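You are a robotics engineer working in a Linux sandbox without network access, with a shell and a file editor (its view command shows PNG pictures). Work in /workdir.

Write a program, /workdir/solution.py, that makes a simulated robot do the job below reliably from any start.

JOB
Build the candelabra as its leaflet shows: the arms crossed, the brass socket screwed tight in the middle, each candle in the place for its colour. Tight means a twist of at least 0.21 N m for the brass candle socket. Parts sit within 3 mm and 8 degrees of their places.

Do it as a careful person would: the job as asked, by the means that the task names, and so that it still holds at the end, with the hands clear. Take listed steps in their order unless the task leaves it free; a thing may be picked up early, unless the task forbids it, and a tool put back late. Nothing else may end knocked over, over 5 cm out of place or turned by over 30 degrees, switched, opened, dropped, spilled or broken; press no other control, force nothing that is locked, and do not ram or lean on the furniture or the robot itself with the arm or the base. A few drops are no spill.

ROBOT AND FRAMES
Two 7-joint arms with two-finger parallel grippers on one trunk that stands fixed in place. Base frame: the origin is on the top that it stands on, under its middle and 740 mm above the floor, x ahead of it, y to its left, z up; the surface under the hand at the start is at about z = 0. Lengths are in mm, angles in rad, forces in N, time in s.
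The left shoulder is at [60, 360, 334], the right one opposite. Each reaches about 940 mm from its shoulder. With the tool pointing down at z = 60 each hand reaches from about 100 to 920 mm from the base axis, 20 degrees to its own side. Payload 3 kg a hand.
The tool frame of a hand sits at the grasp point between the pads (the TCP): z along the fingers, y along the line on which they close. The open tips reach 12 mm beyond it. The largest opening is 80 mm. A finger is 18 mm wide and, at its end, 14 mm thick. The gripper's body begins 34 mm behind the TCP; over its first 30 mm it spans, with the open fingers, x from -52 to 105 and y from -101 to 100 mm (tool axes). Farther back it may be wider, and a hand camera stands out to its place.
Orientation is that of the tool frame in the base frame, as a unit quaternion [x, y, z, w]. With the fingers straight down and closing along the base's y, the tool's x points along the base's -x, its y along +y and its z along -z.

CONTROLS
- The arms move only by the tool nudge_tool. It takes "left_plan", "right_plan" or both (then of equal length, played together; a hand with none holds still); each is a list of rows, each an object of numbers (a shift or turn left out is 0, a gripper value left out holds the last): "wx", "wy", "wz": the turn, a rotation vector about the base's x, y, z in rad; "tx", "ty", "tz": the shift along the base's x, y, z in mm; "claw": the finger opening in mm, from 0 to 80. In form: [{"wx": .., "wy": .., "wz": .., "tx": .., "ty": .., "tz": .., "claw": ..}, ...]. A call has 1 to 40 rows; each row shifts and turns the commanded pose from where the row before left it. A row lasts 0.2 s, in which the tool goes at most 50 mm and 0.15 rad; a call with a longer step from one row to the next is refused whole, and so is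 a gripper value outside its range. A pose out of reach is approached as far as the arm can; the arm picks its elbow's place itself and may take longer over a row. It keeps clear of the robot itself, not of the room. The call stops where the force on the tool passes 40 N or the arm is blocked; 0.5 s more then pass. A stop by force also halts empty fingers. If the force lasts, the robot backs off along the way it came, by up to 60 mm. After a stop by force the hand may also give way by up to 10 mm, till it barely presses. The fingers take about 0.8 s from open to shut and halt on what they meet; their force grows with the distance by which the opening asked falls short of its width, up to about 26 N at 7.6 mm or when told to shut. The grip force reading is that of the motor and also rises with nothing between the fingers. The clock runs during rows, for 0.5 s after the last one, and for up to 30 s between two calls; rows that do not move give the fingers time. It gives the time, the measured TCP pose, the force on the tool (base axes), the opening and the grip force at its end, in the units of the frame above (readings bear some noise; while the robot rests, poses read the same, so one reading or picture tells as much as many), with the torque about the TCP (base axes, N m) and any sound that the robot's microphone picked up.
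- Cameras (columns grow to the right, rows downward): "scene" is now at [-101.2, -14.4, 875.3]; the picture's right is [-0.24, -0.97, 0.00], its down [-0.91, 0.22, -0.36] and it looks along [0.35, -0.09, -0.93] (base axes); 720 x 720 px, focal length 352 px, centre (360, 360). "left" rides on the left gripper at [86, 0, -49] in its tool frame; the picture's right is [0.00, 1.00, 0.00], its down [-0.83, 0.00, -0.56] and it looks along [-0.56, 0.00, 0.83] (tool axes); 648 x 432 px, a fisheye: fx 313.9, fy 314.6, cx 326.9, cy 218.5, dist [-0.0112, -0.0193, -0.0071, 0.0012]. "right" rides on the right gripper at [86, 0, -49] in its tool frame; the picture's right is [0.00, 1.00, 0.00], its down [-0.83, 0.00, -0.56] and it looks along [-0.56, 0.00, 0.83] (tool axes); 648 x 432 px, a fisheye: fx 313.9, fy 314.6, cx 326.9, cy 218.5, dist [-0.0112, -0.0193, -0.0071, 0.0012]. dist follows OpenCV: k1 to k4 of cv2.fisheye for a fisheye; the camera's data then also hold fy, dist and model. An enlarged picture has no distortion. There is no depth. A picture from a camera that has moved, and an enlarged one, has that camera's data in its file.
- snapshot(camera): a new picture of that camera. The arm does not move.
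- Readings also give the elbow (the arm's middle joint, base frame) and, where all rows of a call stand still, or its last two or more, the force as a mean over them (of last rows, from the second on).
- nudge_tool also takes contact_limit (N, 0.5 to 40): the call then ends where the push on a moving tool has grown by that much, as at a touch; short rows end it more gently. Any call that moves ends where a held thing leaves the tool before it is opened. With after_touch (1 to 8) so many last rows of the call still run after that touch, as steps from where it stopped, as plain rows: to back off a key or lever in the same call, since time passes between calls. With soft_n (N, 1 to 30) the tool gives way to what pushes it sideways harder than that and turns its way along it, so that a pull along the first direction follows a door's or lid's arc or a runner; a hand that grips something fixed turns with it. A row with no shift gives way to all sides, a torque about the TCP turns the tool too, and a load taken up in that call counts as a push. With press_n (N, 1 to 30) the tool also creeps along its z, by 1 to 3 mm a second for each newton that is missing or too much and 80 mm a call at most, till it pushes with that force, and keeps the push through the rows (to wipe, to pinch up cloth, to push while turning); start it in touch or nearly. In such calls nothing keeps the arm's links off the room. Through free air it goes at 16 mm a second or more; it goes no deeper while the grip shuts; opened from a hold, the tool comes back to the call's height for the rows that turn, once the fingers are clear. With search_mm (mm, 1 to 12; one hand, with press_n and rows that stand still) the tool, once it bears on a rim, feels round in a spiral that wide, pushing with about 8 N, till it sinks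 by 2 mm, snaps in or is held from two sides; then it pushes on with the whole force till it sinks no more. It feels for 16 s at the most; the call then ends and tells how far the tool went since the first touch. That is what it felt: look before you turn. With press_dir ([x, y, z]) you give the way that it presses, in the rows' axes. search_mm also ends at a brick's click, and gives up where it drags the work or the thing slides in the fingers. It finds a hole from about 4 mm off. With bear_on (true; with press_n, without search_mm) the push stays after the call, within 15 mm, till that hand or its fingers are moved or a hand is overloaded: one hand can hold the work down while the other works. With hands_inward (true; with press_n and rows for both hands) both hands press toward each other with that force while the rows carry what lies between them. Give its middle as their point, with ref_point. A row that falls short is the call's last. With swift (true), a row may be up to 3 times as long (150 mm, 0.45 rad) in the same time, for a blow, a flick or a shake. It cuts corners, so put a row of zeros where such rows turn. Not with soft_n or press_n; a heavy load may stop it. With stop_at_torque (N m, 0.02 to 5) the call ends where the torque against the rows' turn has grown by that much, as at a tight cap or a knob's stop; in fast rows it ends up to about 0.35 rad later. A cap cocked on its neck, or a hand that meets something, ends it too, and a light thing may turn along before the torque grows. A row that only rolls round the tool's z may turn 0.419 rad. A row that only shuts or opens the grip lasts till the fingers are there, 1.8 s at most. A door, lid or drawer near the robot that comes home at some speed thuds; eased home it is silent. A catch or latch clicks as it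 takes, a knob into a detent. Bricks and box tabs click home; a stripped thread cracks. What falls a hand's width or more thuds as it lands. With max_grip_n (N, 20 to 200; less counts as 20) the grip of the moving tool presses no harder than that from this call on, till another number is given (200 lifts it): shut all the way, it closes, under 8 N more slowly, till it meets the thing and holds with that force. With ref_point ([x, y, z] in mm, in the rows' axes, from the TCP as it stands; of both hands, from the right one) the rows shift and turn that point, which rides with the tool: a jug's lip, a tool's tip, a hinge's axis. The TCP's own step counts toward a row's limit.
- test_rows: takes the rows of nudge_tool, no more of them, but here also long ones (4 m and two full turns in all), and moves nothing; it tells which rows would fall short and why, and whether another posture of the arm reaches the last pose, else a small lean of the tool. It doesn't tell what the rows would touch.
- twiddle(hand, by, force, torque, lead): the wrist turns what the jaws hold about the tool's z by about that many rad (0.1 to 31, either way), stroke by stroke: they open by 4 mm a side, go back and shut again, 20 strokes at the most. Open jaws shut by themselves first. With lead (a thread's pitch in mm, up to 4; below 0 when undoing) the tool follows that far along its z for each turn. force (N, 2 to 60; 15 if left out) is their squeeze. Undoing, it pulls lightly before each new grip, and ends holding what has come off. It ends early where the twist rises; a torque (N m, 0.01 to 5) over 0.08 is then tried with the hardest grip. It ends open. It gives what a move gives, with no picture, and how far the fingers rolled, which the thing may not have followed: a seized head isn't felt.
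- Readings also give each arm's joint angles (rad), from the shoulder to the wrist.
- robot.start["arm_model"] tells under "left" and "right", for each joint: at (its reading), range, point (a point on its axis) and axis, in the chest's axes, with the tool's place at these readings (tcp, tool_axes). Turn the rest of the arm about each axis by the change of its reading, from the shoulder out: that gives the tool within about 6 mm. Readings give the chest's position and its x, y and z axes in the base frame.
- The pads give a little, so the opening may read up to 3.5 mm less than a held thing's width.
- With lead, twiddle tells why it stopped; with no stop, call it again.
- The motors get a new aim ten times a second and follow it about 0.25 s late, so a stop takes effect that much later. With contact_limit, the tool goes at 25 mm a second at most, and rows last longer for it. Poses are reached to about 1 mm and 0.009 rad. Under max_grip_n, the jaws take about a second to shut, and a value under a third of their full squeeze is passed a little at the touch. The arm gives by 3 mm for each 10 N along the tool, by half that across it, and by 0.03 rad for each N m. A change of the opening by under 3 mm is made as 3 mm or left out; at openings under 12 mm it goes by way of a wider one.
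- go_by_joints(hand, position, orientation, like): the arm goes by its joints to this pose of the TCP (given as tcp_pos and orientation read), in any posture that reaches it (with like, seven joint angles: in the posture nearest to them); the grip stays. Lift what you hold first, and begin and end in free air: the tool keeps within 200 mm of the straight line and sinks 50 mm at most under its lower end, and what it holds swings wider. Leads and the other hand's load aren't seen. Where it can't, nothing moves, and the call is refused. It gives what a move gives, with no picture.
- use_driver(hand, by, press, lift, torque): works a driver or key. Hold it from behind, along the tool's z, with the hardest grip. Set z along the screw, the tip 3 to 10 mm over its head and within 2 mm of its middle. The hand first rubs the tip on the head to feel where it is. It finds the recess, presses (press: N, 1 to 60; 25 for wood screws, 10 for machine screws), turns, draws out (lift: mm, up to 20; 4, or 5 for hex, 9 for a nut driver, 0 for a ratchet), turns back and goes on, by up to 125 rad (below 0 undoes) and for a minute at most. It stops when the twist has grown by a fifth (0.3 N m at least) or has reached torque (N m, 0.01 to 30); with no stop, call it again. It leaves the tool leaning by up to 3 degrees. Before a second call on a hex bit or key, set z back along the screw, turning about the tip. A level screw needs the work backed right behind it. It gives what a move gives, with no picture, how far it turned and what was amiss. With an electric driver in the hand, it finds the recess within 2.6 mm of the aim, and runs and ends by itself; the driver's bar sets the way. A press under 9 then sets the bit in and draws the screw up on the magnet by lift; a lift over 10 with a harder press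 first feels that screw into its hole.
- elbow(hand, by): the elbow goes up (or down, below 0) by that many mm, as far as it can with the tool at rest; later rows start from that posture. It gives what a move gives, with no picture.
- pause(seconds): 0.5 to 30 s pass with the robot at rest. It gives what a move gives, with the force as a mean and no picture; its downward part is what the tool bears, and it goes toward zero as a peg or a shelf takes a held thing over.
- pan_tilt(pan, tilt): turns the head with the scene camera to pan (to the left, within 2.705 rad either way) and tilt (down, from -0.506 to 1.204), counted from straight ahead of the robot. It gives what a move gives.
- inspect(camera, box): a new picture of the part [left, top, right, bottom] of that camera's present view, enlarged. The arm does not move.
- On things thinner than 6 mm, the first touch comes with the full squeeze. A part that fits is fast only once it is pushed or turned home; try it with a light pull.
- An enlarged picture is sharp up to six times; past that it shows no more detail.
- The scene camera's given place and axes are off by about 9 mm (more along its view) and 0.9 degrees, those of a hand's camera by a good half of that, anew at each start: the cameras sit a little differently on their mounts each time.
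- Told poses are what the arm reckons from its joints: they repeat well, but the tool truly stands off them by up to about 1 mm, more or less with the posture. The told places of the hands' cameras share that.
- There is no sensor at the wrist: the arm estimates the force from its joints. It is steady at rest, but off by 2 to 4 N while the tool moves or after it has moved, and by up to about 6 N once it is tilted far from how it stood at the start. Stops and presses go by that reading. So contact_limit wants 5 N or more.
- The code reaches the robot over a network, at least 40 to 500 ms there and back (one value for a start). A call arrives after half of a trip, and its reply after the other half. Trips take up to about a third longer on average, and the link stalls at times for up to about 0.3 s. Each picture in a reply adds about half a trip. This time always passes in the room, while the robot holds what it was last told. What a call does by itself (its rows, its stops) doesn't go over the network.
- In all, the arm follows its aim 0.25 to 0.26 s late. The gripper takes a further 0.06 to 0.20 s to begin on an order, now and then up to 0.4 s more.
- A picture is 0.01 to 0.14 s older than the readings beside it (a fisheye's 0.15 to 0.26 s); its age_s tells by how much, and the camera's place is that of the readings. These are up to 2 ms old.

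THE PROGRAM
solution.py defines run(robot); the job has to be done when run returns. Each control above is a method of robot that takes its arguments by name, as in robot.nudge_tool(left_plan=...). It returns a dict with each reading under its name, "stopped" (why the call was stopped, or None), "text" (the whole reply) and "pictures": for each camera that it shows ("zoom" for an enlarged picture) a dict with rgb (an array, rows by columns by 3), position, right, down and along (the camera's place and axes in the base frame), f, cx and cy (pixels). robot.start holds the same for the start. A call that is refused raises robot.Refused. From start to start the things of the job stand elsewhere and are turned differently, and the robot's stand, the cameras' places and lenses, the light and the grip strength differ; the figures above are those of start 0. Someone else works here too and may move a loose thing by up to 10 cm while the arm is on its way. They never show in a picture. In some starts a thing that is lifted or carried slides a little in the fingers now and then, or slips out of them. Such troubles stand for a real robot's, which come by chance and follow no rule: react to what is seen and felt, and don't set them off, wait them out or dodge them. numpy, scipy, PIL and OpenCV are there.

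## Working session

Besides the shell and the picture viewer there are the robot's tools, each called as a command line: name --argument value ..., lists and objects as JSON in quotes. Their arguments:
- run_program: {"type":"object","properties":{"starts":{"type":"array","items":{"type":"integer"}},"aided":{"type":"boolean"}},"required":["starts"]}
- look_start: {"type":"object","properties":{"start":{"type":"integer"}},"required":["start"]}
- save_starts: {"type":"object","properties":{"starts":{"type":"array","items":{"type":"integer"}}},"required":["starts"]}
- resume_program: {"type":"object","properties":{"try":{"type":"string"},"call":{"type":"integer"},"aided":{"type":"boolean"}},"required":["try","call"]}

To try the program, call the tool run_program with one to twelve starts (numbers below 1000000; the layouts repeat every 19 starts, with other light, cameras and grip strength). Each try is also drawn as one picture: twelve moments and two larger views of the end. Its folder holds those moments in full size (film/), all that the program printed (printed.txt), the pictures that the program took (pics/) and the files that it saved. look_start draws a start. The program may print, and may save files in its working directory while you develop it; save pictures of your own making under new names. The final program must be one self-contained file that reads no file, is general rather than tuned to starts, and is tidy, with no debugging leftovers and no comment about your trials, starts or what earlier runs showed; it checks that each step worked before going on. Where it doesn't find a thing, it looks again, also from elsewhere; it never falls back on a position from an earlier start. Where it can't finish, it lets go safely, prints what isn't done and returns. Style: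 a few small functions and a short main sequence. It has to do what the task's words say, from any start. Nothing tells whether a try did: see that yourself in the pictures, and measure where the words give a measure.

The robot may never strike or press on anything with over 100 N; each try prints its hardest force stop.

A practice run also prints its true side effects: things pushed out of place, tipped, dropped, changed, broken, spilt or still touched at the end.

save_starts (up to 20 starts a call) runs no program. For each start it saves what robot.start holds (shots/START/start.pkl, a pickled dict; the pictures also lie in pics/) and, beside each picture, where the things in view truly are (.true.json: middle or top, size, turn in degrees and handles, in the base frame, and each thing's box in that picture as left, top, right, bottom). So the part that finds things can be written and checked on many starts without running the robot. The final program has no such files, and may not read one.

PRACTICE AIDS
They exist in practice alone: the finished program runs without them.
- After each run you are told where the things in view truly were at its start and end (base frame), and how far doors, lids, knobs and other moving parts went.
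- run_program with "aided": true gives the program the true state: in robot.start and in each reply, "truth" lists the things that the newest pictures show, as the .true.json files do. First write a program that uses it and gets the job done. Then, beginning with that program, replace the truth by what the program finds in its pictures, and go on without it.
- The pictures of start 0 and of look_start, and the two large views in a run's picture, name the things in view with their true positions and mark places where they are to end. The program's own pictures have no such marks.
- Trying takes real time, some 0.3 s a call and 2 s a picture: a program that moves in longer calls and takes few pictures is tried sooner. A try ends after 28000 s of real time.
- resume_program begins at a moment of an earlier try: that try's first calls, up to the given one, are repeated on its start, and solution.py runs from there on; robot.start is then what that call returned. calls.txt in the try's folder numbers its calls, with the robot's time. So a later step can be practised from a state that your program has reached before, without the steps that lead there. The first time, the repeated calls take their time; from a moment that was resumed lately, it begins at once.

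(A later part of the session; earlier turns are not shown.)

run_program --starts '[0,1,2,152,153,154,155,156,157,158,159,160]'

```text
start 0: the program ran to its end; ended at 1038 s after 797 calls; force stops 0; side effects: none; picture: runs/027_start0/film.png
truly, at the start (base frame, mm): candelabra foot middle [365.0, -228.0, 67.0], turned -72.0 degrees; long wooden bead middle [294.0, 277.0, 17.0], turned -40.0 degrees; long candle arm middle [254.0, 0.0, 13.0], turned -6.0 degrees; round wooden bead middle [251.0, -154.0, 13.0], turned 72.0 degrees; short candle arm middle [567.0, 180.0, 13.0], turned -128.0 degrees; brass collar middle [514.0, -45.0, 6.0], turned -167.0 degrees; drip pan middle [179.0, -148.0, 5.0], turned 23.0 degrees; drip pan middle [204.0, -335.0, 5.0], turned 81.0 degrees; silver candle socket middle [576.0, -143.0, 20.0], turned 11.0 degrees; drip pan middle [285.0, -600.0, 5.0], turned 72.0 degrees; silver candle socket middle [429.0, -392.0, 20.0], turned -42.0 degrees; silver candle socket middle [331.0, -403.0, 20.0], turned 121.0 degrees; drip pan middle [177.0, -228.0, 5.0], turned -89.0 degrees; red dinner candle middle [452.0, 149.0, 50.0], turned -97.0 degrees; cream dinner candle middle [464.0, 240.0, 50.0], turned -97.0 degrees; cream dinner candle middle [446.0, 104.0, 50.0], turned -97.0 degrees
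truly, at the end (base frame, mm): candelabra foot middle [365.0, -228.0, 67.0], turned -73.0 degrees; long wooden bead middle [365.0, -228.0, 47.0], turned -135.0 degrees; long candle arm middle [365.0, -228.0, 76.0], turned -75.0 degrees; round wooden bead middle [365.0, -228.0, 86.0], turned 39.0 degrees; short candle arm middle [364.0, -228.0, 111.0], turned -166.0 degrees; brass collar middle [365.0, -228.0, 114.0], turned 143.0 degrees; drip pan middle [365.0, -228.0, 124.0], turned 11.0 degrees; drip pan middle [340.0, -131.0, 77.0], turned 71.0 degrees; silver candle socket middle [576.0, -143.0, 20.0], turned 11.0 degrees; drip pan middle [285.0, -600.0, 5.0], turned 72.0 degrees; silver candle socket middle [429.0, -392.0, 20.0], turned -42.0 degrees; drip pan middle [390.0, -324.0, 77.0], turned -125.0 degrees; silver candle socket middle [331.0, -403.0, 20.0], turned 121.0 degrees; drip pan middle [177.0, -228.0, 5.0], turned -89.0 degrees; silver candle socket middle [211.0, -60.0, 20.0], turned 103.0 degrees; red dinner candle middle [452.0, 149.0, 50.0], turned -97.0 degrees
ject.py", line 9, in fill
    if special and state['step']>8: raise wrap.Capped()
                                    ^^^^^^^^^^^^^^^^^^^
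wrap.Capped

sim 1038 setbacks 5

start 1: the program ran to its end; ended at 998 s after 783 calls; force stops 0; side effects: none; picture: runs/027_start1/film.png
truly, at the start (base frame, mm): candelabra foot middle [407.0, 101.0, 67.0], turned 93.0 degrees; long wooden bead middle [133.0, 183.0, 17.0], turned -16.0 degrees; long candle arm middle [179.0, 511.0, 13.0], turned 127.0 degrees; round wooden bead middle [354.0, 332.0, 13.0], turned -71.0 degrees; short candle arm middle [302.0, 474.0, 13.0], turned 95.0 degrees; brass collar middle [278.0, 296.0, 6.0], turned -131.0 degrees; drip pan middle [278.0, 65.0, 5.0], turned -89.0 degrees; drip pan middle [385.0, -33.0, 5.0], turned -79.0 degrees; silver candle socket middle [245.0, 241.0, 20.0], turned -89.0 degrees; drip pan middle [77.0, 74.0, 5.0], turned -98.0 degrees; silver candle socket middle [340.0, -98.0, 20.0], turned 57.0 degrees; drip pan middle [171.0, 60.0, 5.0], turned 158.0 degrees; silver candle socket middle [145.0, -118.0, 20.0], turned -47.0 degrees; drip pan middle [285.0, -172.0, 5.0], turned -156.0 degrees; silver candle socket middle [267.0, -255.0, 20.0], turned -140.0 degrees; red dinner candle middle [420.0, 511.0, 50.0], turned -93.0 degrees
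truly, at the end (base frame, mm): candelabra foot middle [408.0, 102.0, 67.0], turned 93.0 degrees; long wooden bead middle [408.0, 102.0, 47.0], turned -58.0 degrees; long candle arm middle [408.0, 102.0, 76.0], turned -178.0 degrees; round wooden bead middle [408.0, 102.0, 86.0], turned 81.0 degrees; short candle arm middle [408.0, 102.0, 111.0], turned -91.0 degrees; brass collar middle [408.0, 102.0, 114.0], turned 143.0 degrees; drip pan middle [308.0, 99.0, 77.0], turned 138.0 degrees; drip pan middle [385.0, -33.0, 5.0], turned -79.0 degrees; silver candle socket middle [245.0, 241.0, 20.0], turned -89.0 degrees; drip pan middle [372.0, -201.0, 5.0], turned -143.0 degrees; silver candle socket middle [340.0, -98.0, 20.0], turned 57.0 degrees; drip pan middle [407.0, 102.0, 124.0], turned 81.0 degrees; silver candle socket middle [145.0, -118.0, 20.0], turned -47.0 degrees; drip pan middle [508.0, 105.0, 77.0], turned -109.0 degrees; silver candle socket middle [267.0, -255.0, 20.0], turned -140.0 degrees; red dinner candle middle [420.0, 511.0, 50.0], turned -93.0 degrees
ject.py", line 9, in fill
    if special and state['step']>8: raise wrap.Capped()
                                    ^^^^^^^^^^^^^^^^^^^
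wrap.Capped

sim 997 setbacks 4

start 2: the program ran to its end; ended at 1207 s after 925 calls; force stops 0; side effects: none; picture: runs/027_start2/film.png
truly, at the start (base frame, mm): candelabra foot middle [361.0, 15.0, 67.0], turned -72.0 degrees; long wooden bead middle [320.0, 259.0, 17.0], turned 73.0 degrees; long candle arm middle [220.0, 166.0, 13.0], turned -70.0 degrees; round wooden bead middle [471.0, 466.0, 13.0], turned 156.0 degrees; short candle arm middle [574.0, 236.0, 13.0], turned -101.0 degrees; drip pan middle [337.0, 183.0, 5.0], turned 59.0 degrees; drip pan middle [372.0, -367.0, 5.0], turned 177.0 degrees; silver candle socket middle [544.0, 60.0, 20.0], turned -82.0 degrees; drip pan middle [76.0, -180.0, 5.0], turned 46.0 degrees; silver candle socket middle [297.0, -170.0, 20.0], turned -38.0 degrees; drip pan middle [160.0, 1.0, 5.0], turned -96.0 degrees; silver candle socket middle [279.0, -250.0, 20.0], turned 140.0 degrees; drip pan middle [155.0, -91.0, 5.0], turned -85.0 degrees; silver candle socket middle [291.0, -304.0, 20.0], turned 171.0 degrees; red dinner candle middle [440.0, 250.0, 50.0], turned -83.0 degrees; cream dinner candle middle [429.0, 342.0, 50.0], turned -83.0 degrees
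truly, at the end (base frame, mm): candelabra foot middle [361.0, 15.0, 67.0], turned -72.0 degrees; long wooden bead middle [361.0, 15.0, 47.0], turned 85.0 degrees; long candle arm middle [361.0, 15.0, 77.0], turned -163.0 degrees; round wooden bead middle [361.0, 15.0, 86.0], turned 140.0 degrees; short candle arm middle [361.0, 16.0, 111.0], turned 104.0 degrees; brass collar middle [361.0, 15.0, 114.0], turned 38.0 degrees; drip pan middle [569.0, 352.0, 23.0], turned -4.0 degrees; drip pan middle [411.0, -300.0, 5.0], turned -168.0 degrees; silver candle socket middle [390.0, -380.0, 20.0], turned -179.0 degrees; drip pan middle [76.0, -180.0, 5.0], turned 46.0 degrees; silver candle socket middle [297.0, -170.0, 20.0], turned -38.0 degrees; drip pan middle [160.0, 1.0, 5.0], turned -96.0 degrees; silver candle socket middle [279.0, -250.0, 20.0], turned 140.0 degrees; drip pan middle [155.0, -91.0, 5.0], turned -85.0 degrees; silver candle socket middle [291.0, -304.0, 20.0], turned 171.0 degrees; red dinner candle middle [440.0, 250.0, 50.0], turned -83.0 degrees
Not done (gave up): drip pan, brass socket, drip pan, drip pan, drip pan, drip pan, silver socket, silver sock
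sim 1207 setbacks 6

start 152: the program ran to its end; ended at 1164 s after 902 calls; force stops 0; side effects: none; picture: runs/027_start152/film.png
truly, at the start (base frame, mm): candelabra foot middle [366.0, -228.0, 67.0], turned -71.0 degrees; long wooden bead middle [294.0, 277.0, 17.0], turned -40.0 degrees; long candle arm middle [254.0, 0.0, 13.0], turned -6.0 degrees; round wooden bead middle [251.0, -154.0, 13.0], turned 72.0 degrees; short candle arm middle [567.0, 180.0, 13.0], turned -128.0 degrees; brass collar middle [514.0, -45.0, 6.0], turned -167.0 degrees; drip pan middle [179.0, -148.0, 5.0], turned 23.0 degrees; drip pan middle [204.0, -335.0, 5.0], turned 81.0 degrees; silver candle socket middle [576.0, -142.0, 20.0], turned 11.0 degrees; silver candle socket middle [429.0, -392.0, 20.0], turned -42.0 degrees; silver candle socket middle [331.0, -403.0, 20.0], turned 121.0 degrees; drip pan middle [177.0, -228.0, 5.0], turned -89.0 degrees; silver candle socket middle [220.0, -441.0, 20.0], turned 13.0 degrees; red dinner candle middle [452.0, 149.0, 50.0], turned -97.0 degrees; cream dinner candle middle [464.0, 241.0, 50.0], turned -97.0 degrees; cream dinner candle middle [446.0, 104.0, 50.0], turned -97.0 degrees
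truly, at the end (base frame, mm): candelabra foot middle [365.0, -228.0, 67.0], turned -72.0 degrees; long wooden bead middle [365.0, -228.0, 47.0], turned -79.0 degrees; long candle arm middle [365.0, -228.0, 76.0], turned -71.0 degrees; round wooden bead middle [366.0, -228.0, 86.0], turned 41.0 degrees; short candle arm middle [365.0, -228.0, 111.0], turned -166.0 degrees; brass collar middle [365.0, -228.0, 114.0], turned 150.0 degrees; drip pan middle [365.0, -228.0, 124.0], turned 6.0 degrees; drip pan middle [332.0, -134.0, 77.0], turned -76.0 degrees; silver candle socket middle [399.0, -323.0, 96.0], turned 31.0 degrees; drip pan middle [300.0, -244.0, 112.0], turned 81.0 degrees; silver candle socket middle [432.0, -212.0, 131.0], turned 48.0 degrees; drip pan middle [399.0, -322.0, 77.0], turned 147.0 degrees; silver candle socket middle [300.0, -244.0, 131.0], turned -45.0 degrees; drip pan middle [432.0, -212.0, 112.0], turned 45.0 degrees; silver candle socket middle [333.0, -133.0, 96.0], turned 124.0 degrees; red dinner candle middle [365.0, -228.0, 186.0], turned -92.0 degrees
sim 1164 setbacks 1

start 153: the program ran to its end; ended at 1186 s after 859 calls; force stops 0; side effects: none; picture: runs/027_start153/film.png
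truly, at the start (base frame, mm): candelabra foot middle [407.0, 101.0, 67.0], turned 93.0 degrees; long wooden bead middle [133.0, 183.0, 17.0], turned -16.0 degrees; long candle arm middle [179.0, 511.0, 13.0], turned 127.0 degrees; round wooden bead middle [354.0, 332.0, 13.0], turned -71.0 degrees; short candle arm middle [302.0, 474.0, 13.0], turned 95.0 degrees; brass collar middle [278.0, 296.0, 6.0], turned -131.0 degrees; drip pan middle [278.0, 65.0, 5.0], turned -89.0 degrees; drip pan middle [385.0, -33.0, 5.0], turned -79.0 degrees; silver candle socket middle [245.0, 241.0, 20.0], turned -89.0 degrees; drip pan middle [77.0, 74.0, 5.0], turned -98.0 degrees; silver candle socket middle [340.0, -98.0, 20.0], turned 57.0 degrees; drip pan middle [171.0, 60.0, 5.0], turned 158.0 degrees; silver candle socket middle [145.0, -118.0, 20.0], turned -47.0 degrees; drip pan middle [285.0, -172.0, 5.0], turned -156.0 degrees; silver candle socket middle [267.0, -255.0, 20.0], turned -140.0 degrees; red dinner candle middle [420.0, 511.0, 50.0], turned -93.0 degrees
truly, at the end (base frame, mm): candelabra foot middle [403.0, 97.0, 67.0], turned 90.0 degrees; long wooden bead middle [403.0, 98.0, 47.0], turned -59.0 degrees; long candle arm middle [402.0, 98.0, 76.0], turned 180.0 degrees; round wooden bead middle [403.0, 97.0, 86.0], turned 79.0 degrees; short candle arm middle [403.0, 97.0, 111.0], turned -89.0 degrees; brass collar middle [403.0, 98.0, 114.0], turned -131.0 degrees; drip pan middle [503.0, 97.0, 77.0], turned -75.0 degrees; drip pan middle [404.0, 30.0, 112.0], turned -63.0 degrees; silver candle socket middle [302.0, 99.0, 96.0], turned -103.0 degrees; drip pan middle [402.0, 165.0, 112.0], turned -52.0 degrees; silver candle socket middle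 [503.0, 97.0, 96.0], turned 70.0 degrees; drip pan middle [403.0, 98.0, 124.0], turned 82.0 degrees; silver candle socket middle [404.0, 29.0, 131.0], turned -3.0 degrees; drip pan middle [303.0, 99.0, 77.0], turned -81.0 degrees; silver candle socket middle [402.0, 165.0, 131.0], turned -123.0 degrees; red dinner candle middle [402.0, 98.0, 186.0], turned 168.0 degrees
sim 1186 setbacks 0

start 154: the program ran to its end; ended at 1268 s after 1000 calls; force stops 0; side effects: none; picture: runs/027_start154/film.png
truly, at the start (base frame, mm): candelabra foot middle [361.0, 15.0, 67.0], turned -72.0 degrees; long wooden bead middle [320.0, 259.0, 17.0], turned 73.0 degrees; long candle arm middle [220.0, 166.0, 13.0], turned -70.0 degrees; round wooden bead middle [471.0, 466.0, 13.0], turned 156.0 degrees; short candle arm middle [574.0, 236.0, 13.0], turned -101.0 degrees; drip pan middle [337.0, 183.0, 5.0], turned 59.0 degrees; drip pan middle [372.0, -367.0, 5.0], turned 177.0 degrees; silver candle socket middle [544.0, 60.0, 20.0], turned -82.0 degrees; drip pan middle [76.0, -180.0, 5.0], turned 46.0 degrees; silver candle socket middle [297.0, -170.0, 20.0], turned -38.0 degrees; drip pan middle [160.0, 1.0, 5.0], turned -96.0 degrees; silver candle socket middle [279.0, -250.0, 20.0], turned 140.0 degrees; drip pan middle [155.0, -91.0, 5.0], turned -85.0 degrees; silver candle socket middle [291.0, -304.0, 20.0], turned 171.0 degrees; red dinner candle middle [440.0, 250.0, 50.0], turned -83.0 degrees; cream dinner candle middle [429.0, 342.0, 50.0], turned -83.0 degrees
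truly, at the end (base frame, mm): candelabra foot middle [275.0, -26.0, 67.0], turned -75.0 degrees; long wooden bead middle [275.0, -26.0, 47.0], turned 84.0 degrees; long candle arm middle [275.0, -26.0, 76.0], turned -79.0 degrees; round wooden bead middle [275.0, -25.0, 86.0], turned 75.0 degrees; short candle arm middle [275.0, -26.0, 111.0], turned -171.0 degrees; brass collar middle [275.0, -25.0, 114.0], turned 65.0 degrees; drip pan middle [208.0, -37.0, 112.0], turned 145.0 degrees; drip pan middle [293.0, -124.0, 77.0], turned -88.0 degrees; silver candle socket middle [342.0, -14.0, 131.0], turned 48.0 degrees; drip pan middle [342.0, -14.0, 112.0], turned -154.0 degrees; silver candle socket middle [256.0, 73.0, 96.0], turned -101.0 degrees; drip pan middle [276.0, -26.0, 124.0], turned -71.0 degrees; silver candle socket middle [294.0, -124.0, 96.0], turned 166.0 degrees; drip pan middle [257.0, 73.0, 77.0], turned -92.0 degrees; silver candle socket middle [208.0, -37.0, 131.0], turned 164.0 degrees; red dinner candle middle [275.0, -25.0, 186.0], turned -95.0 degrees
sim 1268 setbacks 3

start 155: the program ran to its end; ended at 1543 s after 1044 calls; force stops 0; side effects: none; picture: runs/027_start155/film.png
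truly, at the start (base frame, mm): candelabra foot middle [220.0, 60.0, 67.0], turned 41.0 degrees; long wooden bead middle [568.0, 483.0, 17.0], turned -45.0 degrees; long candle arm middle [167.0, 333.0, 13.0], turned -100.0 degrees; round wooden bead middle [623.0, 391.0, 13.0], turned 2.0 degrees; short candle arm middle [288.0, 239.0, 13.0], turned 57.0 degrees; brass collar middle [374.0, 447.0, 6.0], turned 157.0 degrees; drip pan middle [336.0, -378.0, 5.0], turned 172.0 degrees; drip pan middle [348.0, -37.0, 5.0], turned 154.0 degrees; silver candle socket middle [423.0, 8.0, 20.0], turned -30.0 degrees; drip pan middle [518.0, 63.0, 5.0], turned -38.0 degrees; silver candle socket middle [363.0, -218.0, 20.0], turned 36.0 degrees; drip pan middle [147.0, -100.0, 5.0], turned 179.0 degrees; silver candle socket middle [213.0, -297.0, 20.0], turned 75.0 degrees; drip pan middle [109.0, -233.0, 5.0], turned -85.0 degrees; silver candle socket middle [460.0, -253.0, 20.0], turned -161.0 degrees; red dinner candle middle [459.0, 307.0, 50.0], turned -88.0 degrees
truly, at the end (base frame, mm): candelabra foot middle [220.0, 60.0, 67.0], turned 40.0 degrees; long wooden bead middle [220.0, 60.0, 47.0], turned -125.0 degrees; long candle arm middle [220.0, 60.0, 76.0], turned 37.0 degrees; round wooden bead middle [220.0, 60.0, 86.0], turned 10.0 degrees; short candle arm middle [220.0, 61.0, 111.0], turned 128.0 degrees; brass collar middle [220.0, 60.0, 114.0], turned 166.0 degrees; drip pan middle [178.0, 114.0, 112.0], turned -56.0 degrees; drip pan middle [221.0, 60.0, 124.0], turned -124.0 degrees; silver candle socket middle [300.0, 120.0, 96.0], turned 22.0 degrees; drip pan middle [300.0, 120.0, 77.0], turned 104.0 degrees; silver candle socket middle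 [261.0, 7.0, 131.0], turned 13.0 degrees; drip pan middle [262.0, 7.0, 112.0], turned -39.0 degrees; silver candle socket middle [178.0, 114.0, 131.0], turned -5.0 degrees; drip pan middle [139.0, 0.0, 77.0], turned 25.0 degrees; silver candle socket middle [139.0, 0.0, 96.0], turned -139.0 degrees; red dinner candle middle [220.0, 61.0, 186.0], turned 100.0 degrees
sim 1543 setbacks 2

start 156: the program ran to its end; ended at 1242 s after 947 calls; force stops 0; side effects: none; picture: runs/027_start156/film.png
truly, at the start (base frame, mm): candelabra foot middle [546.0, -77.0, 67.0], turned 93.0 degrees; long wooden bead middle [566.0, 175.0, 17.0], turned -135.0 degrees; long candle arm middle [173.0, 4.0, 13.0], turned -83.0 degrees; round wooden bead middle [200.0, -154.0, 13.0], turned -93.0 degrees; short candle arm middle [320.0, 298.0, 13.0], turned 99.0 degrees; brass collar middle [393.0, 304.0, 6.0], turned 145.0 degrees; drip pan middle [263.0, -21.0, 5.0], turned 30.0 degrees; drip pan middle [281.0, -383.0, 5.0], turned 166.0 degrees; silver candle socket middle [279.0, -117.0, 20.0], turned -169.0 degrees; silver candle socket middle [324.0, -308.0, 20.0], turned -177.0 degrees; drip pan middle [408.0, -172.0, 5.0], turned 102.0 degrees; silver candle socket middle [438.0, -377.0, 20.0], turned 24.0 degrees; drip pan middle [396.0, -444.0, 5.0], turned 119.0 degrees; silver candle socket middle [294.0, -517.0, 20.0], turned 74.0 degrees; red dinner candle middle [411.0, 82.0, 50.0], turned -108.0 degrees; cream dinner candle middle [439.0, 170.0, 50.0], turned -108.0 degrees
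truly, at the end (base frame, mm): candelabra foot middle [471.0, 400.0, 67.0], turned 179.0 degrees; long wooden bead middle [470.0, 400.0, 47.0], turned -105.0 degrees; long candle arm middle [471.0, 400.0, 76.0], turned -89.0 degrees; round wooden bead middle [471.0, 399.0, 86.0], turned -65.0 degrees; short candle arm middle [471.0, 400.0, 111.0], turned -3.0 degrees; brass collar middle [471.0, 400.0, 114.0], turned -102.0 degrees; drip pan middle [470.0, 500.0, 77.0], turned 60.0 degrees; drip pan middle [472.0, 299.0, 77.0], turned -103.0 degrees; silver candle socket middle [470.0, 500.0, 96.0], turned -169.0 degrees; drip pan middle [539.0, 396.0, 112.0], turned -168.0 degrees; silver candle socket middle [472.0, 299.0, 96.0], turned -41.0 degrees; drip pan middle [470.0, 399.0, 124.0], turned 129.0 degrees; silver candle socket middle [539.0, 396.0, 131.0], turned 93.0 degrees; drip pan middle [403.0, 403.0, 112.0], turned 132.0 degrees; silver candle socket middle [403.0, 402.0, 131.0], turned -152.0 degrees; red dinner candle middle [470.0, 399.0, 186.0], turned -136.0 degrees
sim 1242 setbacks 1

start 157: the program ran to its end; ended at 663 s after 544 calls; force stops 0; side effects: none; picture: runs/027_start157/film.png
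truly, at the start (base frame, mm): candelabra foot middle [310.0, -223.0, 67.0], turned 175.0 degrees; long wooden bead middle [397.0, -42.0, 17.0], turned -47.0 degrees; long candle arm middle [204.0, 241.0, 13.0], turned 68.0 degrees; round wooden bead middle [287.0, 18.0, 13.0], turned 27.0 degrees; short candle arm middle [335.0, 203.0, 13.0], turned -89.0 degrees; brass collar middle [536.0, 255.0, 6.0], turned -158.0 degrees; drip pan middle [204.0, 23.0, 5.0], turned 132.0 degrees; drip pan middle [338.0, -337.0, 5.0], turned -38.0 degrees; silver candle socket middle [191.0, -224.0, 20.0], turned 36.0 degrees; drip pan middle [316.0, -493.0, 5.0], turned 88.0 degrees; silver candle socket middle [439.0, -282.0, 20.0], turned 134.0 degrees; drip pan middle [497.0, -77.0, 5.0], turned -148.0 degrees; silver candle socket middle [466.0, -368.0, 20.0], turned -91.0 degrees; drip pan middle [222.0, -62.0, 5.0], turned 103.0 degrees; silver candle socket middle [347.0, -564.0, 20.0], turned 95.0 degrees; red dinner candle middle [464.0, 109.0, 50.0], turned -82.0 degrees
truly, at the end (base frame, mm): candelabra foot middle [310.0, -223.0, 67.0], turned 175.0 degrees; long wooden bead middle [397.0, -42.0, 17.0], turned -47.0 degrees; long candle arm middle [204.0, 241.0, 13.0], turned 68.0 degrees; round wooden bead middle [287.0, 18.0, 13.0], turned 27.0 degrees; short candle arm middle [335.0, 203.0, 13.0], turned -89.0 degrees; brass collar middle [536.0, 255.0, 6.0], turned -158.0 degrees; drip pan middle [204.0, 23.0, 5.0], turned 132.0 degrees; drip pan middle [250.0, 100.0, 5.0], turned 37.0 degrees; silver candle socket middle [350.0, 59.0, 20.0], turned 24.0 degrees; drip pan middle [316.0, -493.0, 5.0], turned 88.0 degrees; silver candle socket middle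 [439.0, -282.0, 20.0], turned 134.0 degrees; drip pan middle [497.0, -77.0, 5.0], turned -148.0 degrees; silver candle socket middle [466.0, -368.0, 20.0], turned -91.0 degrees; drip pan middle [222.0, -62.0, 5.0], turned 103.0 degrees; silver candle socket middle [347.0, -564.0, 20.0], turned 95.0 degrees; red dinner candle middle [464.0, 109.0, 50.0], turned -82.0 degrees
Not done (gave up after twelve tries): long bead, long arm, round bead, short arm, brass collar, drip pan, bra
sim 662 setbacks 12

start 158: the program ran to its end; ended at 1319 s after 940 calls; force stops 0; side effects: none; picture: runs/027_start158/film.png
truly, at the start (base frame, mm): candelabra foot middle [269.0, -85.0, 67.0], turned 73.0 degrees; long wooden bead middle [242.0, 87.0, 17.0], turned -32.0 degrees; long candle arm middle [190.0, 231.0, 13.0], turned -175.0 degrees; round wooden bead middle [610.0, 111.0, 13.0], turned 123.0 degrees; short candle arm middle [540.0, -131.0, 13.0], turned 35.0 degrees; brass collar middle [464.0, 332.0, 6.0], turned 45.0 degrees; drip pan middle [339.0, -196.0, 5.0], turned 179.0 degrees; drip pan middle [263.0, -366.0, 5.0], turned -129.0 degrees; silver candle socket middle [392.0, -56.0, 20.0], turned 21.0 degrees; drip pan middle [174.0, -251.0, 5.0], turned -174.0 degrees; silver candle socket middle [410.0, -411.0, 20.0], turned -6.0 degrees; drip pan middle [339.0, -491.0, 5.0], turned 20.0 degrees; silver candle socket middle [440.0, -474.0, 20.0], turned 134.0 degrees; drip pan middle [309.0, -270.0, 5.0], turned 35.0 degrees; silver candle socket middle [332.0, -636.0, 20.0], turned 59.0 degrees; red dinner candle middle [450.0, 150.0, 50.0], turned -90.0 degrees
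truly, at the end (base frame, mm): candelabra foot middle [269.0, -84.0, 67.0], turned 73.0 degrees; long wooden bead middle [269.0, -84.0, 47.0], turned -65.0 degrees; long candle arm middle [269.0, -84.0, 76.0], turned -107.0 degrees; round wooden bead middle [269.0, -84.0, 86.0], turned 57.0 degrees; short candle arm middle [269.0, -84.0, 111.0], turned -20.0 degrees; brass collar middle [268.0, -84.0, 114.0], turned 123.0 degrees; drip pan middle [205.0, -61.0, 112.0], turned -127.0 degrees; drip pan middle [333.0, -108.0, 112.0], turned 106.0 degrees; silver candle socket middle [241.0, -180.0, 96.0], turned -55.0 degrees; drip pan middle [270.0, -84.0, 124.0], turned -117.0 degrees; silver candle socket middle [333.0, -107.0, 131.0], turned 154.0 degrees; drip pan middle [297.0, 12.0, 77.0], turned -13.0 degrees; silver candle socket middle [297.0, 12.0, 96.0], turned -168.0 degrees; drip pan middle [241.0, -180.0, 77.0], turned -99.0 degrees; silver candle socket middle [205.0, -60.0, 131.0], turned 116.0 degrees; red dinner candle middle [269.0, -84.0, 186.0], turned -140.0 degrees
sim 1319 setbacks 3

start 159: the program ran to its end; ended at 1311 s after 1051 calls; force stops 0; side effects: none; picture: runs/027_start159/film.png
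truly, at the start (base frame, mm): candelabra foot middle [365.0, 103.0, 67.0], turned 117.0 degrees; long wooden bead middle [399.0, -33.0, 17.0], turned 132.0 degrees; long candle arm middle [56.0, 178.0, 13.0], turned 138.0 degrees; round wooden bead middle [415.0, 500.0, 13.0], turned 94.0 degrees; short candle arm middle [243.0, 331.0, 13.0], turned -96.0 degrees; brass collar middle [485.0, 72.0, 6.0], turned -79.0 degrees; drip pan middle [123.0, -80.0, 5.0], turned -88.0 degrees; drip pan middle [413.0, -370.0, 5.0], turned -53.0 degrees; silver candle socket middle [475.0, -11.0, 20.0], turned -84.0 degrees; drip pan middle [150.0, -260.0, 5.0], turned 100.0 degrees; silver candle socket middle [321.0, -141.0, 20.0], turned 19.0 degrees; drip pan middle [314.0, -412.0, 5.0], turned 6.0 degrees; silver candle socket middle [332.0, -235.0, 20.0], turned -146.0 degrees; drip pan middle [266.0, -47.0, 5.0], turned -70.0 degrees; silver candle socket middle [338.0, -321.0, 20.0], turned 105.0 degrees; red dinner candle middle [500.0, 339.0, 50.0], turned -92.0 degrees
truly, at the end (base frame, mm): candelabra foot middle [432.0, 128.0, 67.0], turned 119.0 degrees; long wooden bead middle [432.0, 128.0, 47.0], turned 142.0 degrees; long candle arm middle [432.0, 128.0, 76.0], turned -151.0 degrees; round wooden bead middle [432.0, 128.0, 86.0], turned 87.0 degrees; short candle arm middle [432.0, 128.0, 111.0], turned 117.0 degrees; brass collar middle [432.0, 128.0, 114.0], turned -88.0 degrees; drip pan middle [464.0, 67.0, 112.0], turned 74.0 degrees; drip pan middle [346.0, 79.0, 77.0], turned -8.0 degrees; silver candle socket middle [463.0, 67.0, 131.0], turned -131.0 degrees; drip pan middle [520.0, 176.0, 77.0], turned 179.0 degrees; silver candle socket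 middle [520.0, 176.0, 96.0], turned 33.0 degrees; drip pan middle [401.0, 188.0, 112.0], turned -27.0 degrees; silver candle socket middle [345.0, 79.0, 96.0], turned -74.0 degrees; drip pan middle [433.0, 128.0, 124.0], turned -49.0 degrees; silver candle socket middle [401.0, 188.0, 131.0], turned 132.0 degrees; red dinner candle middle [432.0, 128.0, 186.0], turned -154.0 degrees
sim 1310 setbacks 5

start 160: the program ran to its end; ended at 1108 s after 904 calls; force stops 0; side effects: none; picture: runs/027_start160/film.png
truly, at the start (base frame, mm): candelabra foot middle [239.0, -11.0, 67.0], turned 158.0 degrees; long wooden bead middle [166.0, 295.0, 17.0], turned 46.0 degrees; long candle arm middle [487.0, 60.0, 13.0], turned 66.0 degrees; round wooden bead middle [6.0, 88.0, 13.0], turned 103.0 degrees; short candle arm middle [249.0, 159.0, 13.0], turned -100.0 degrees; brass collar middle [119.0, 113.0, 6.0], turned -40.0 degrees; drip pan middle [86.0, -64.0, 5.0], turned 30.0 degrees; silver candle socket middle [335.0, -234.0, 20.0], turned 179.0 degrees; drip pan middle [230.0, -407.0, 5.0], turned 59.0 degrees; silver candle socket middle [401.0, -281.0, 20.0], turned 79.0 degrees; drip pan middle [137.0, -199.0, 5.0], turned -10.0 degrees; silver candle socket middle [314.0, -312.0, 20.0], turned 87.0 degrees; drip pan middle [231.0, -307.0, 5.0], turned 77.0 degrees; silver candle socket middle [406.0, -425.0, 20.0], turned -135.0 degrees; red dinner candle middle [345.0, 204.0, 50.0], turned -102.0 degrees; cream dinner candle middle [365.0, 293.0, 50.0], turned -102.0 degrees
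truly, at the end (base frame, mm): candelabra foot middle [240.0, -11.0, 67.0], turned 158.0 degrees; long wooden bead middle [239.0, -10.0, 47.0], turned 9.0 degrees; long candle arm middle [239.0, -11.0, 76.0], turned -22.0 degrees; round wooden bead middle [239.0, -11.0, 86.0], turned 8.0 degrees; short candle arm middle [240.0, -11.0, 111.0], turned -110.0 degrees; brass collar middle [240.0, -11.0, 114.0], turned -34.0 degrees; drip pan middle [239.0, -11.0, 124.0], turned 97.0 degrees; drip pan middle [147.0, 26.0, 77.0], turned 50.0 degrees; silver candle socket middle [332.0, -49.0, 96.0], turned 157.0 degrees; drip pan middle [263.0, 53.0, 112.0], turned -66.0 degrees; silver candle socket middle [263.0, 53.0, 131.0], turned 30.0 degrees; drip pan middle [216.0, -75.0, 112.0], turned -1.0 degrees; silver candle socket middle [146.0, 27.0, 96.0], turned 141.0 degrees; drip pan middle [333.0, -49.0, 77.0], turned 25.0 degrees; silver candle socket middle [216.0, -75.0, 131.0], turned -80.0 degrees; red dinner candle middle [239.0, -11.0, 186.0], turned -157.0 degrees
sim 1108 setbacks 2
```

```bash
cd /workdir/dev; ./ev 027 0 1 2 157
```

```text
== 0
359 ! the fingers missed the drip pan
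391 aside drip pan [246 -208 0 ]
401 ! the left arm did not get through
430 aside drip pan [246 -208 0 ]
605 INJECT flip drip pan [224 72 64 ]
619 aside drip pan [231 67 9 ] lean 3.142
637 ! the drip pan slipped out of the fingers
659 aside drip pan [253 73 9 ] lean 3.142
737 INJECT flip drip pan [294 135 64]
751 aside drip pan [295 145 9 ] lean 3.142
== 1
367 ! the brass collar slipped out of the fingers
448 INJECT flip drip pan [258 -53 64]
462 aside drip pan [262 -61 9 ] lean 3.142
638 INJECT flip drip pan [265 -55 64]
652 aside drip pan [262 -67 9 ] lean 3.142
724 INJECT flip drip pan [225 -64 64]
738 aside drip pan [221 -57 9 ] lean 3.142
== 2
374 INJECT flip drip pan [569 356 64 ]
388 aside drip pan [569 369 9 ] lean 3.142
505 ! could not find: drip pan
607 LUMP []
607 ! could not find: drip pan
710 LUMP []
710 ! could not find: drip pan
823 LUMP [(65, -36, 142, 65)]
823 ! could not find: drip pan
923 LUMP [(50, -37, -129, 66)]
923 ! could not find: drip pan
923 PRINT Not done (gave up): drip pan, brass socket, drip pan, drip p
== 157
206 ! the left arm did not get through
210 ! the left arm did not get through
244 ! could not tell how the foot is turned
276 ! could not tell how the foot is turned
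308 ! could not tell how the foot is turned
340 ! could not tell how the foot is turned
372 ! could not tell how the foot is turned
404 ! could not tell how the foot is turned
436 ! could not tell how the foot is turned
468 ! could not tell how the foot is turned
500 ! could not tell how the foot is turned
532 ! could not tell how the foot is turned
532 PRINT Not done (gave up after twelve tries): long bead, long arm, 
532 aside silver socket [191 -224 -0]
```

```bash
cd /workdir/dev; ./ev 027 152 154 155 156 158 159 160
```

```text
== 152
131 ! the drip pan is not where it was
161 aside drip pan [87 -486 0 ]
181 aside drip pan [169 -294 0 ]
204 aside brass socket [349 339 15 ] lean 1.571
223 aside silver socket [220 -439 0 ]
551 aside drip pan [285 -599 0 ]
687 aside silver socket [331 -401 0 ]
== 154
30 ! the foot is not where it was
129 aside brass collar [177 453 0 ]
147 aside drip pan [154 -90 0 ]
167 aside drip pan [158 2 0 ]
186 aside drip pan [372 -365 0 ]
206 aside brass socket [300 381 15 ] lean 1.571
228 aside brass socket [449 -98 15 ] lean 1.571
247 aside silver socket [296 -168 0 ]
264 aside silver socket [543 62 0 ]
443 ! the brass socket slipped out of the fingers
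681 ! the drip pan slipped out of the fingers
== 155
220 ! the drip pan slipped out of the fingers
249 aside drip pan [109 -233 0 ]
272 aside brass socket [387 386 15 ] lean 1.571
300 aside brass socket [403 155 15 ] lean 1.571
320 aside silver socket [212 -297 0 ]
667 ! the drip pan slipped out of the fingers
== 156
295 ! the brass collar is not where it was
308 aside brass collar [367 396 0 ]
544 aside drip pan [280 -380 0 ]
587 aside drip pan [395 -441 0 ]
635 aside drip pan [204 -546 0 ]
732 aside silver socket [293 -514 0 ]
779 aside silver socket [437 -374 0 ]
== 158
254 ! the long arm slipped out of the fingers
532 ! the drip pan slipped out of the fingers
737 ! the silver socket slipped out of the fingers
751 aside silver socket [417 -429 13] lean 1.571
768 aside silver socket [384 -380 13] lean 1.571
== 159
32 ! the foot is not where it was
144 aside long arm [55 178 0 ]
167 aside short arm [242 331 0 ]
186 aside brass collar [484 73 0 ]
204 aside drip pan [149 -258 0 ]
227 aside brass socket [350 376 15 ] lean 1.571
245 aside brass socket [369 317 15 ] lean 1.571
260 ! the brass socket slipped out of the fingers
275 aside brass socket [357 305 15 ] lean 1.571
385 ! the short arm slipped out of the fingers
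425 ! the short arm slipped out of the fingers
821 ! the silver socket slipped out of the fingers
== 160
184 ! the round bead is not where it was
199 aside short arm [248 159 0 ]
218 aside drip pan [85 -65 0 ]
237 aside brass socket [227 326 15 ] lean 1.571
572 ! the right arm did not get through
```

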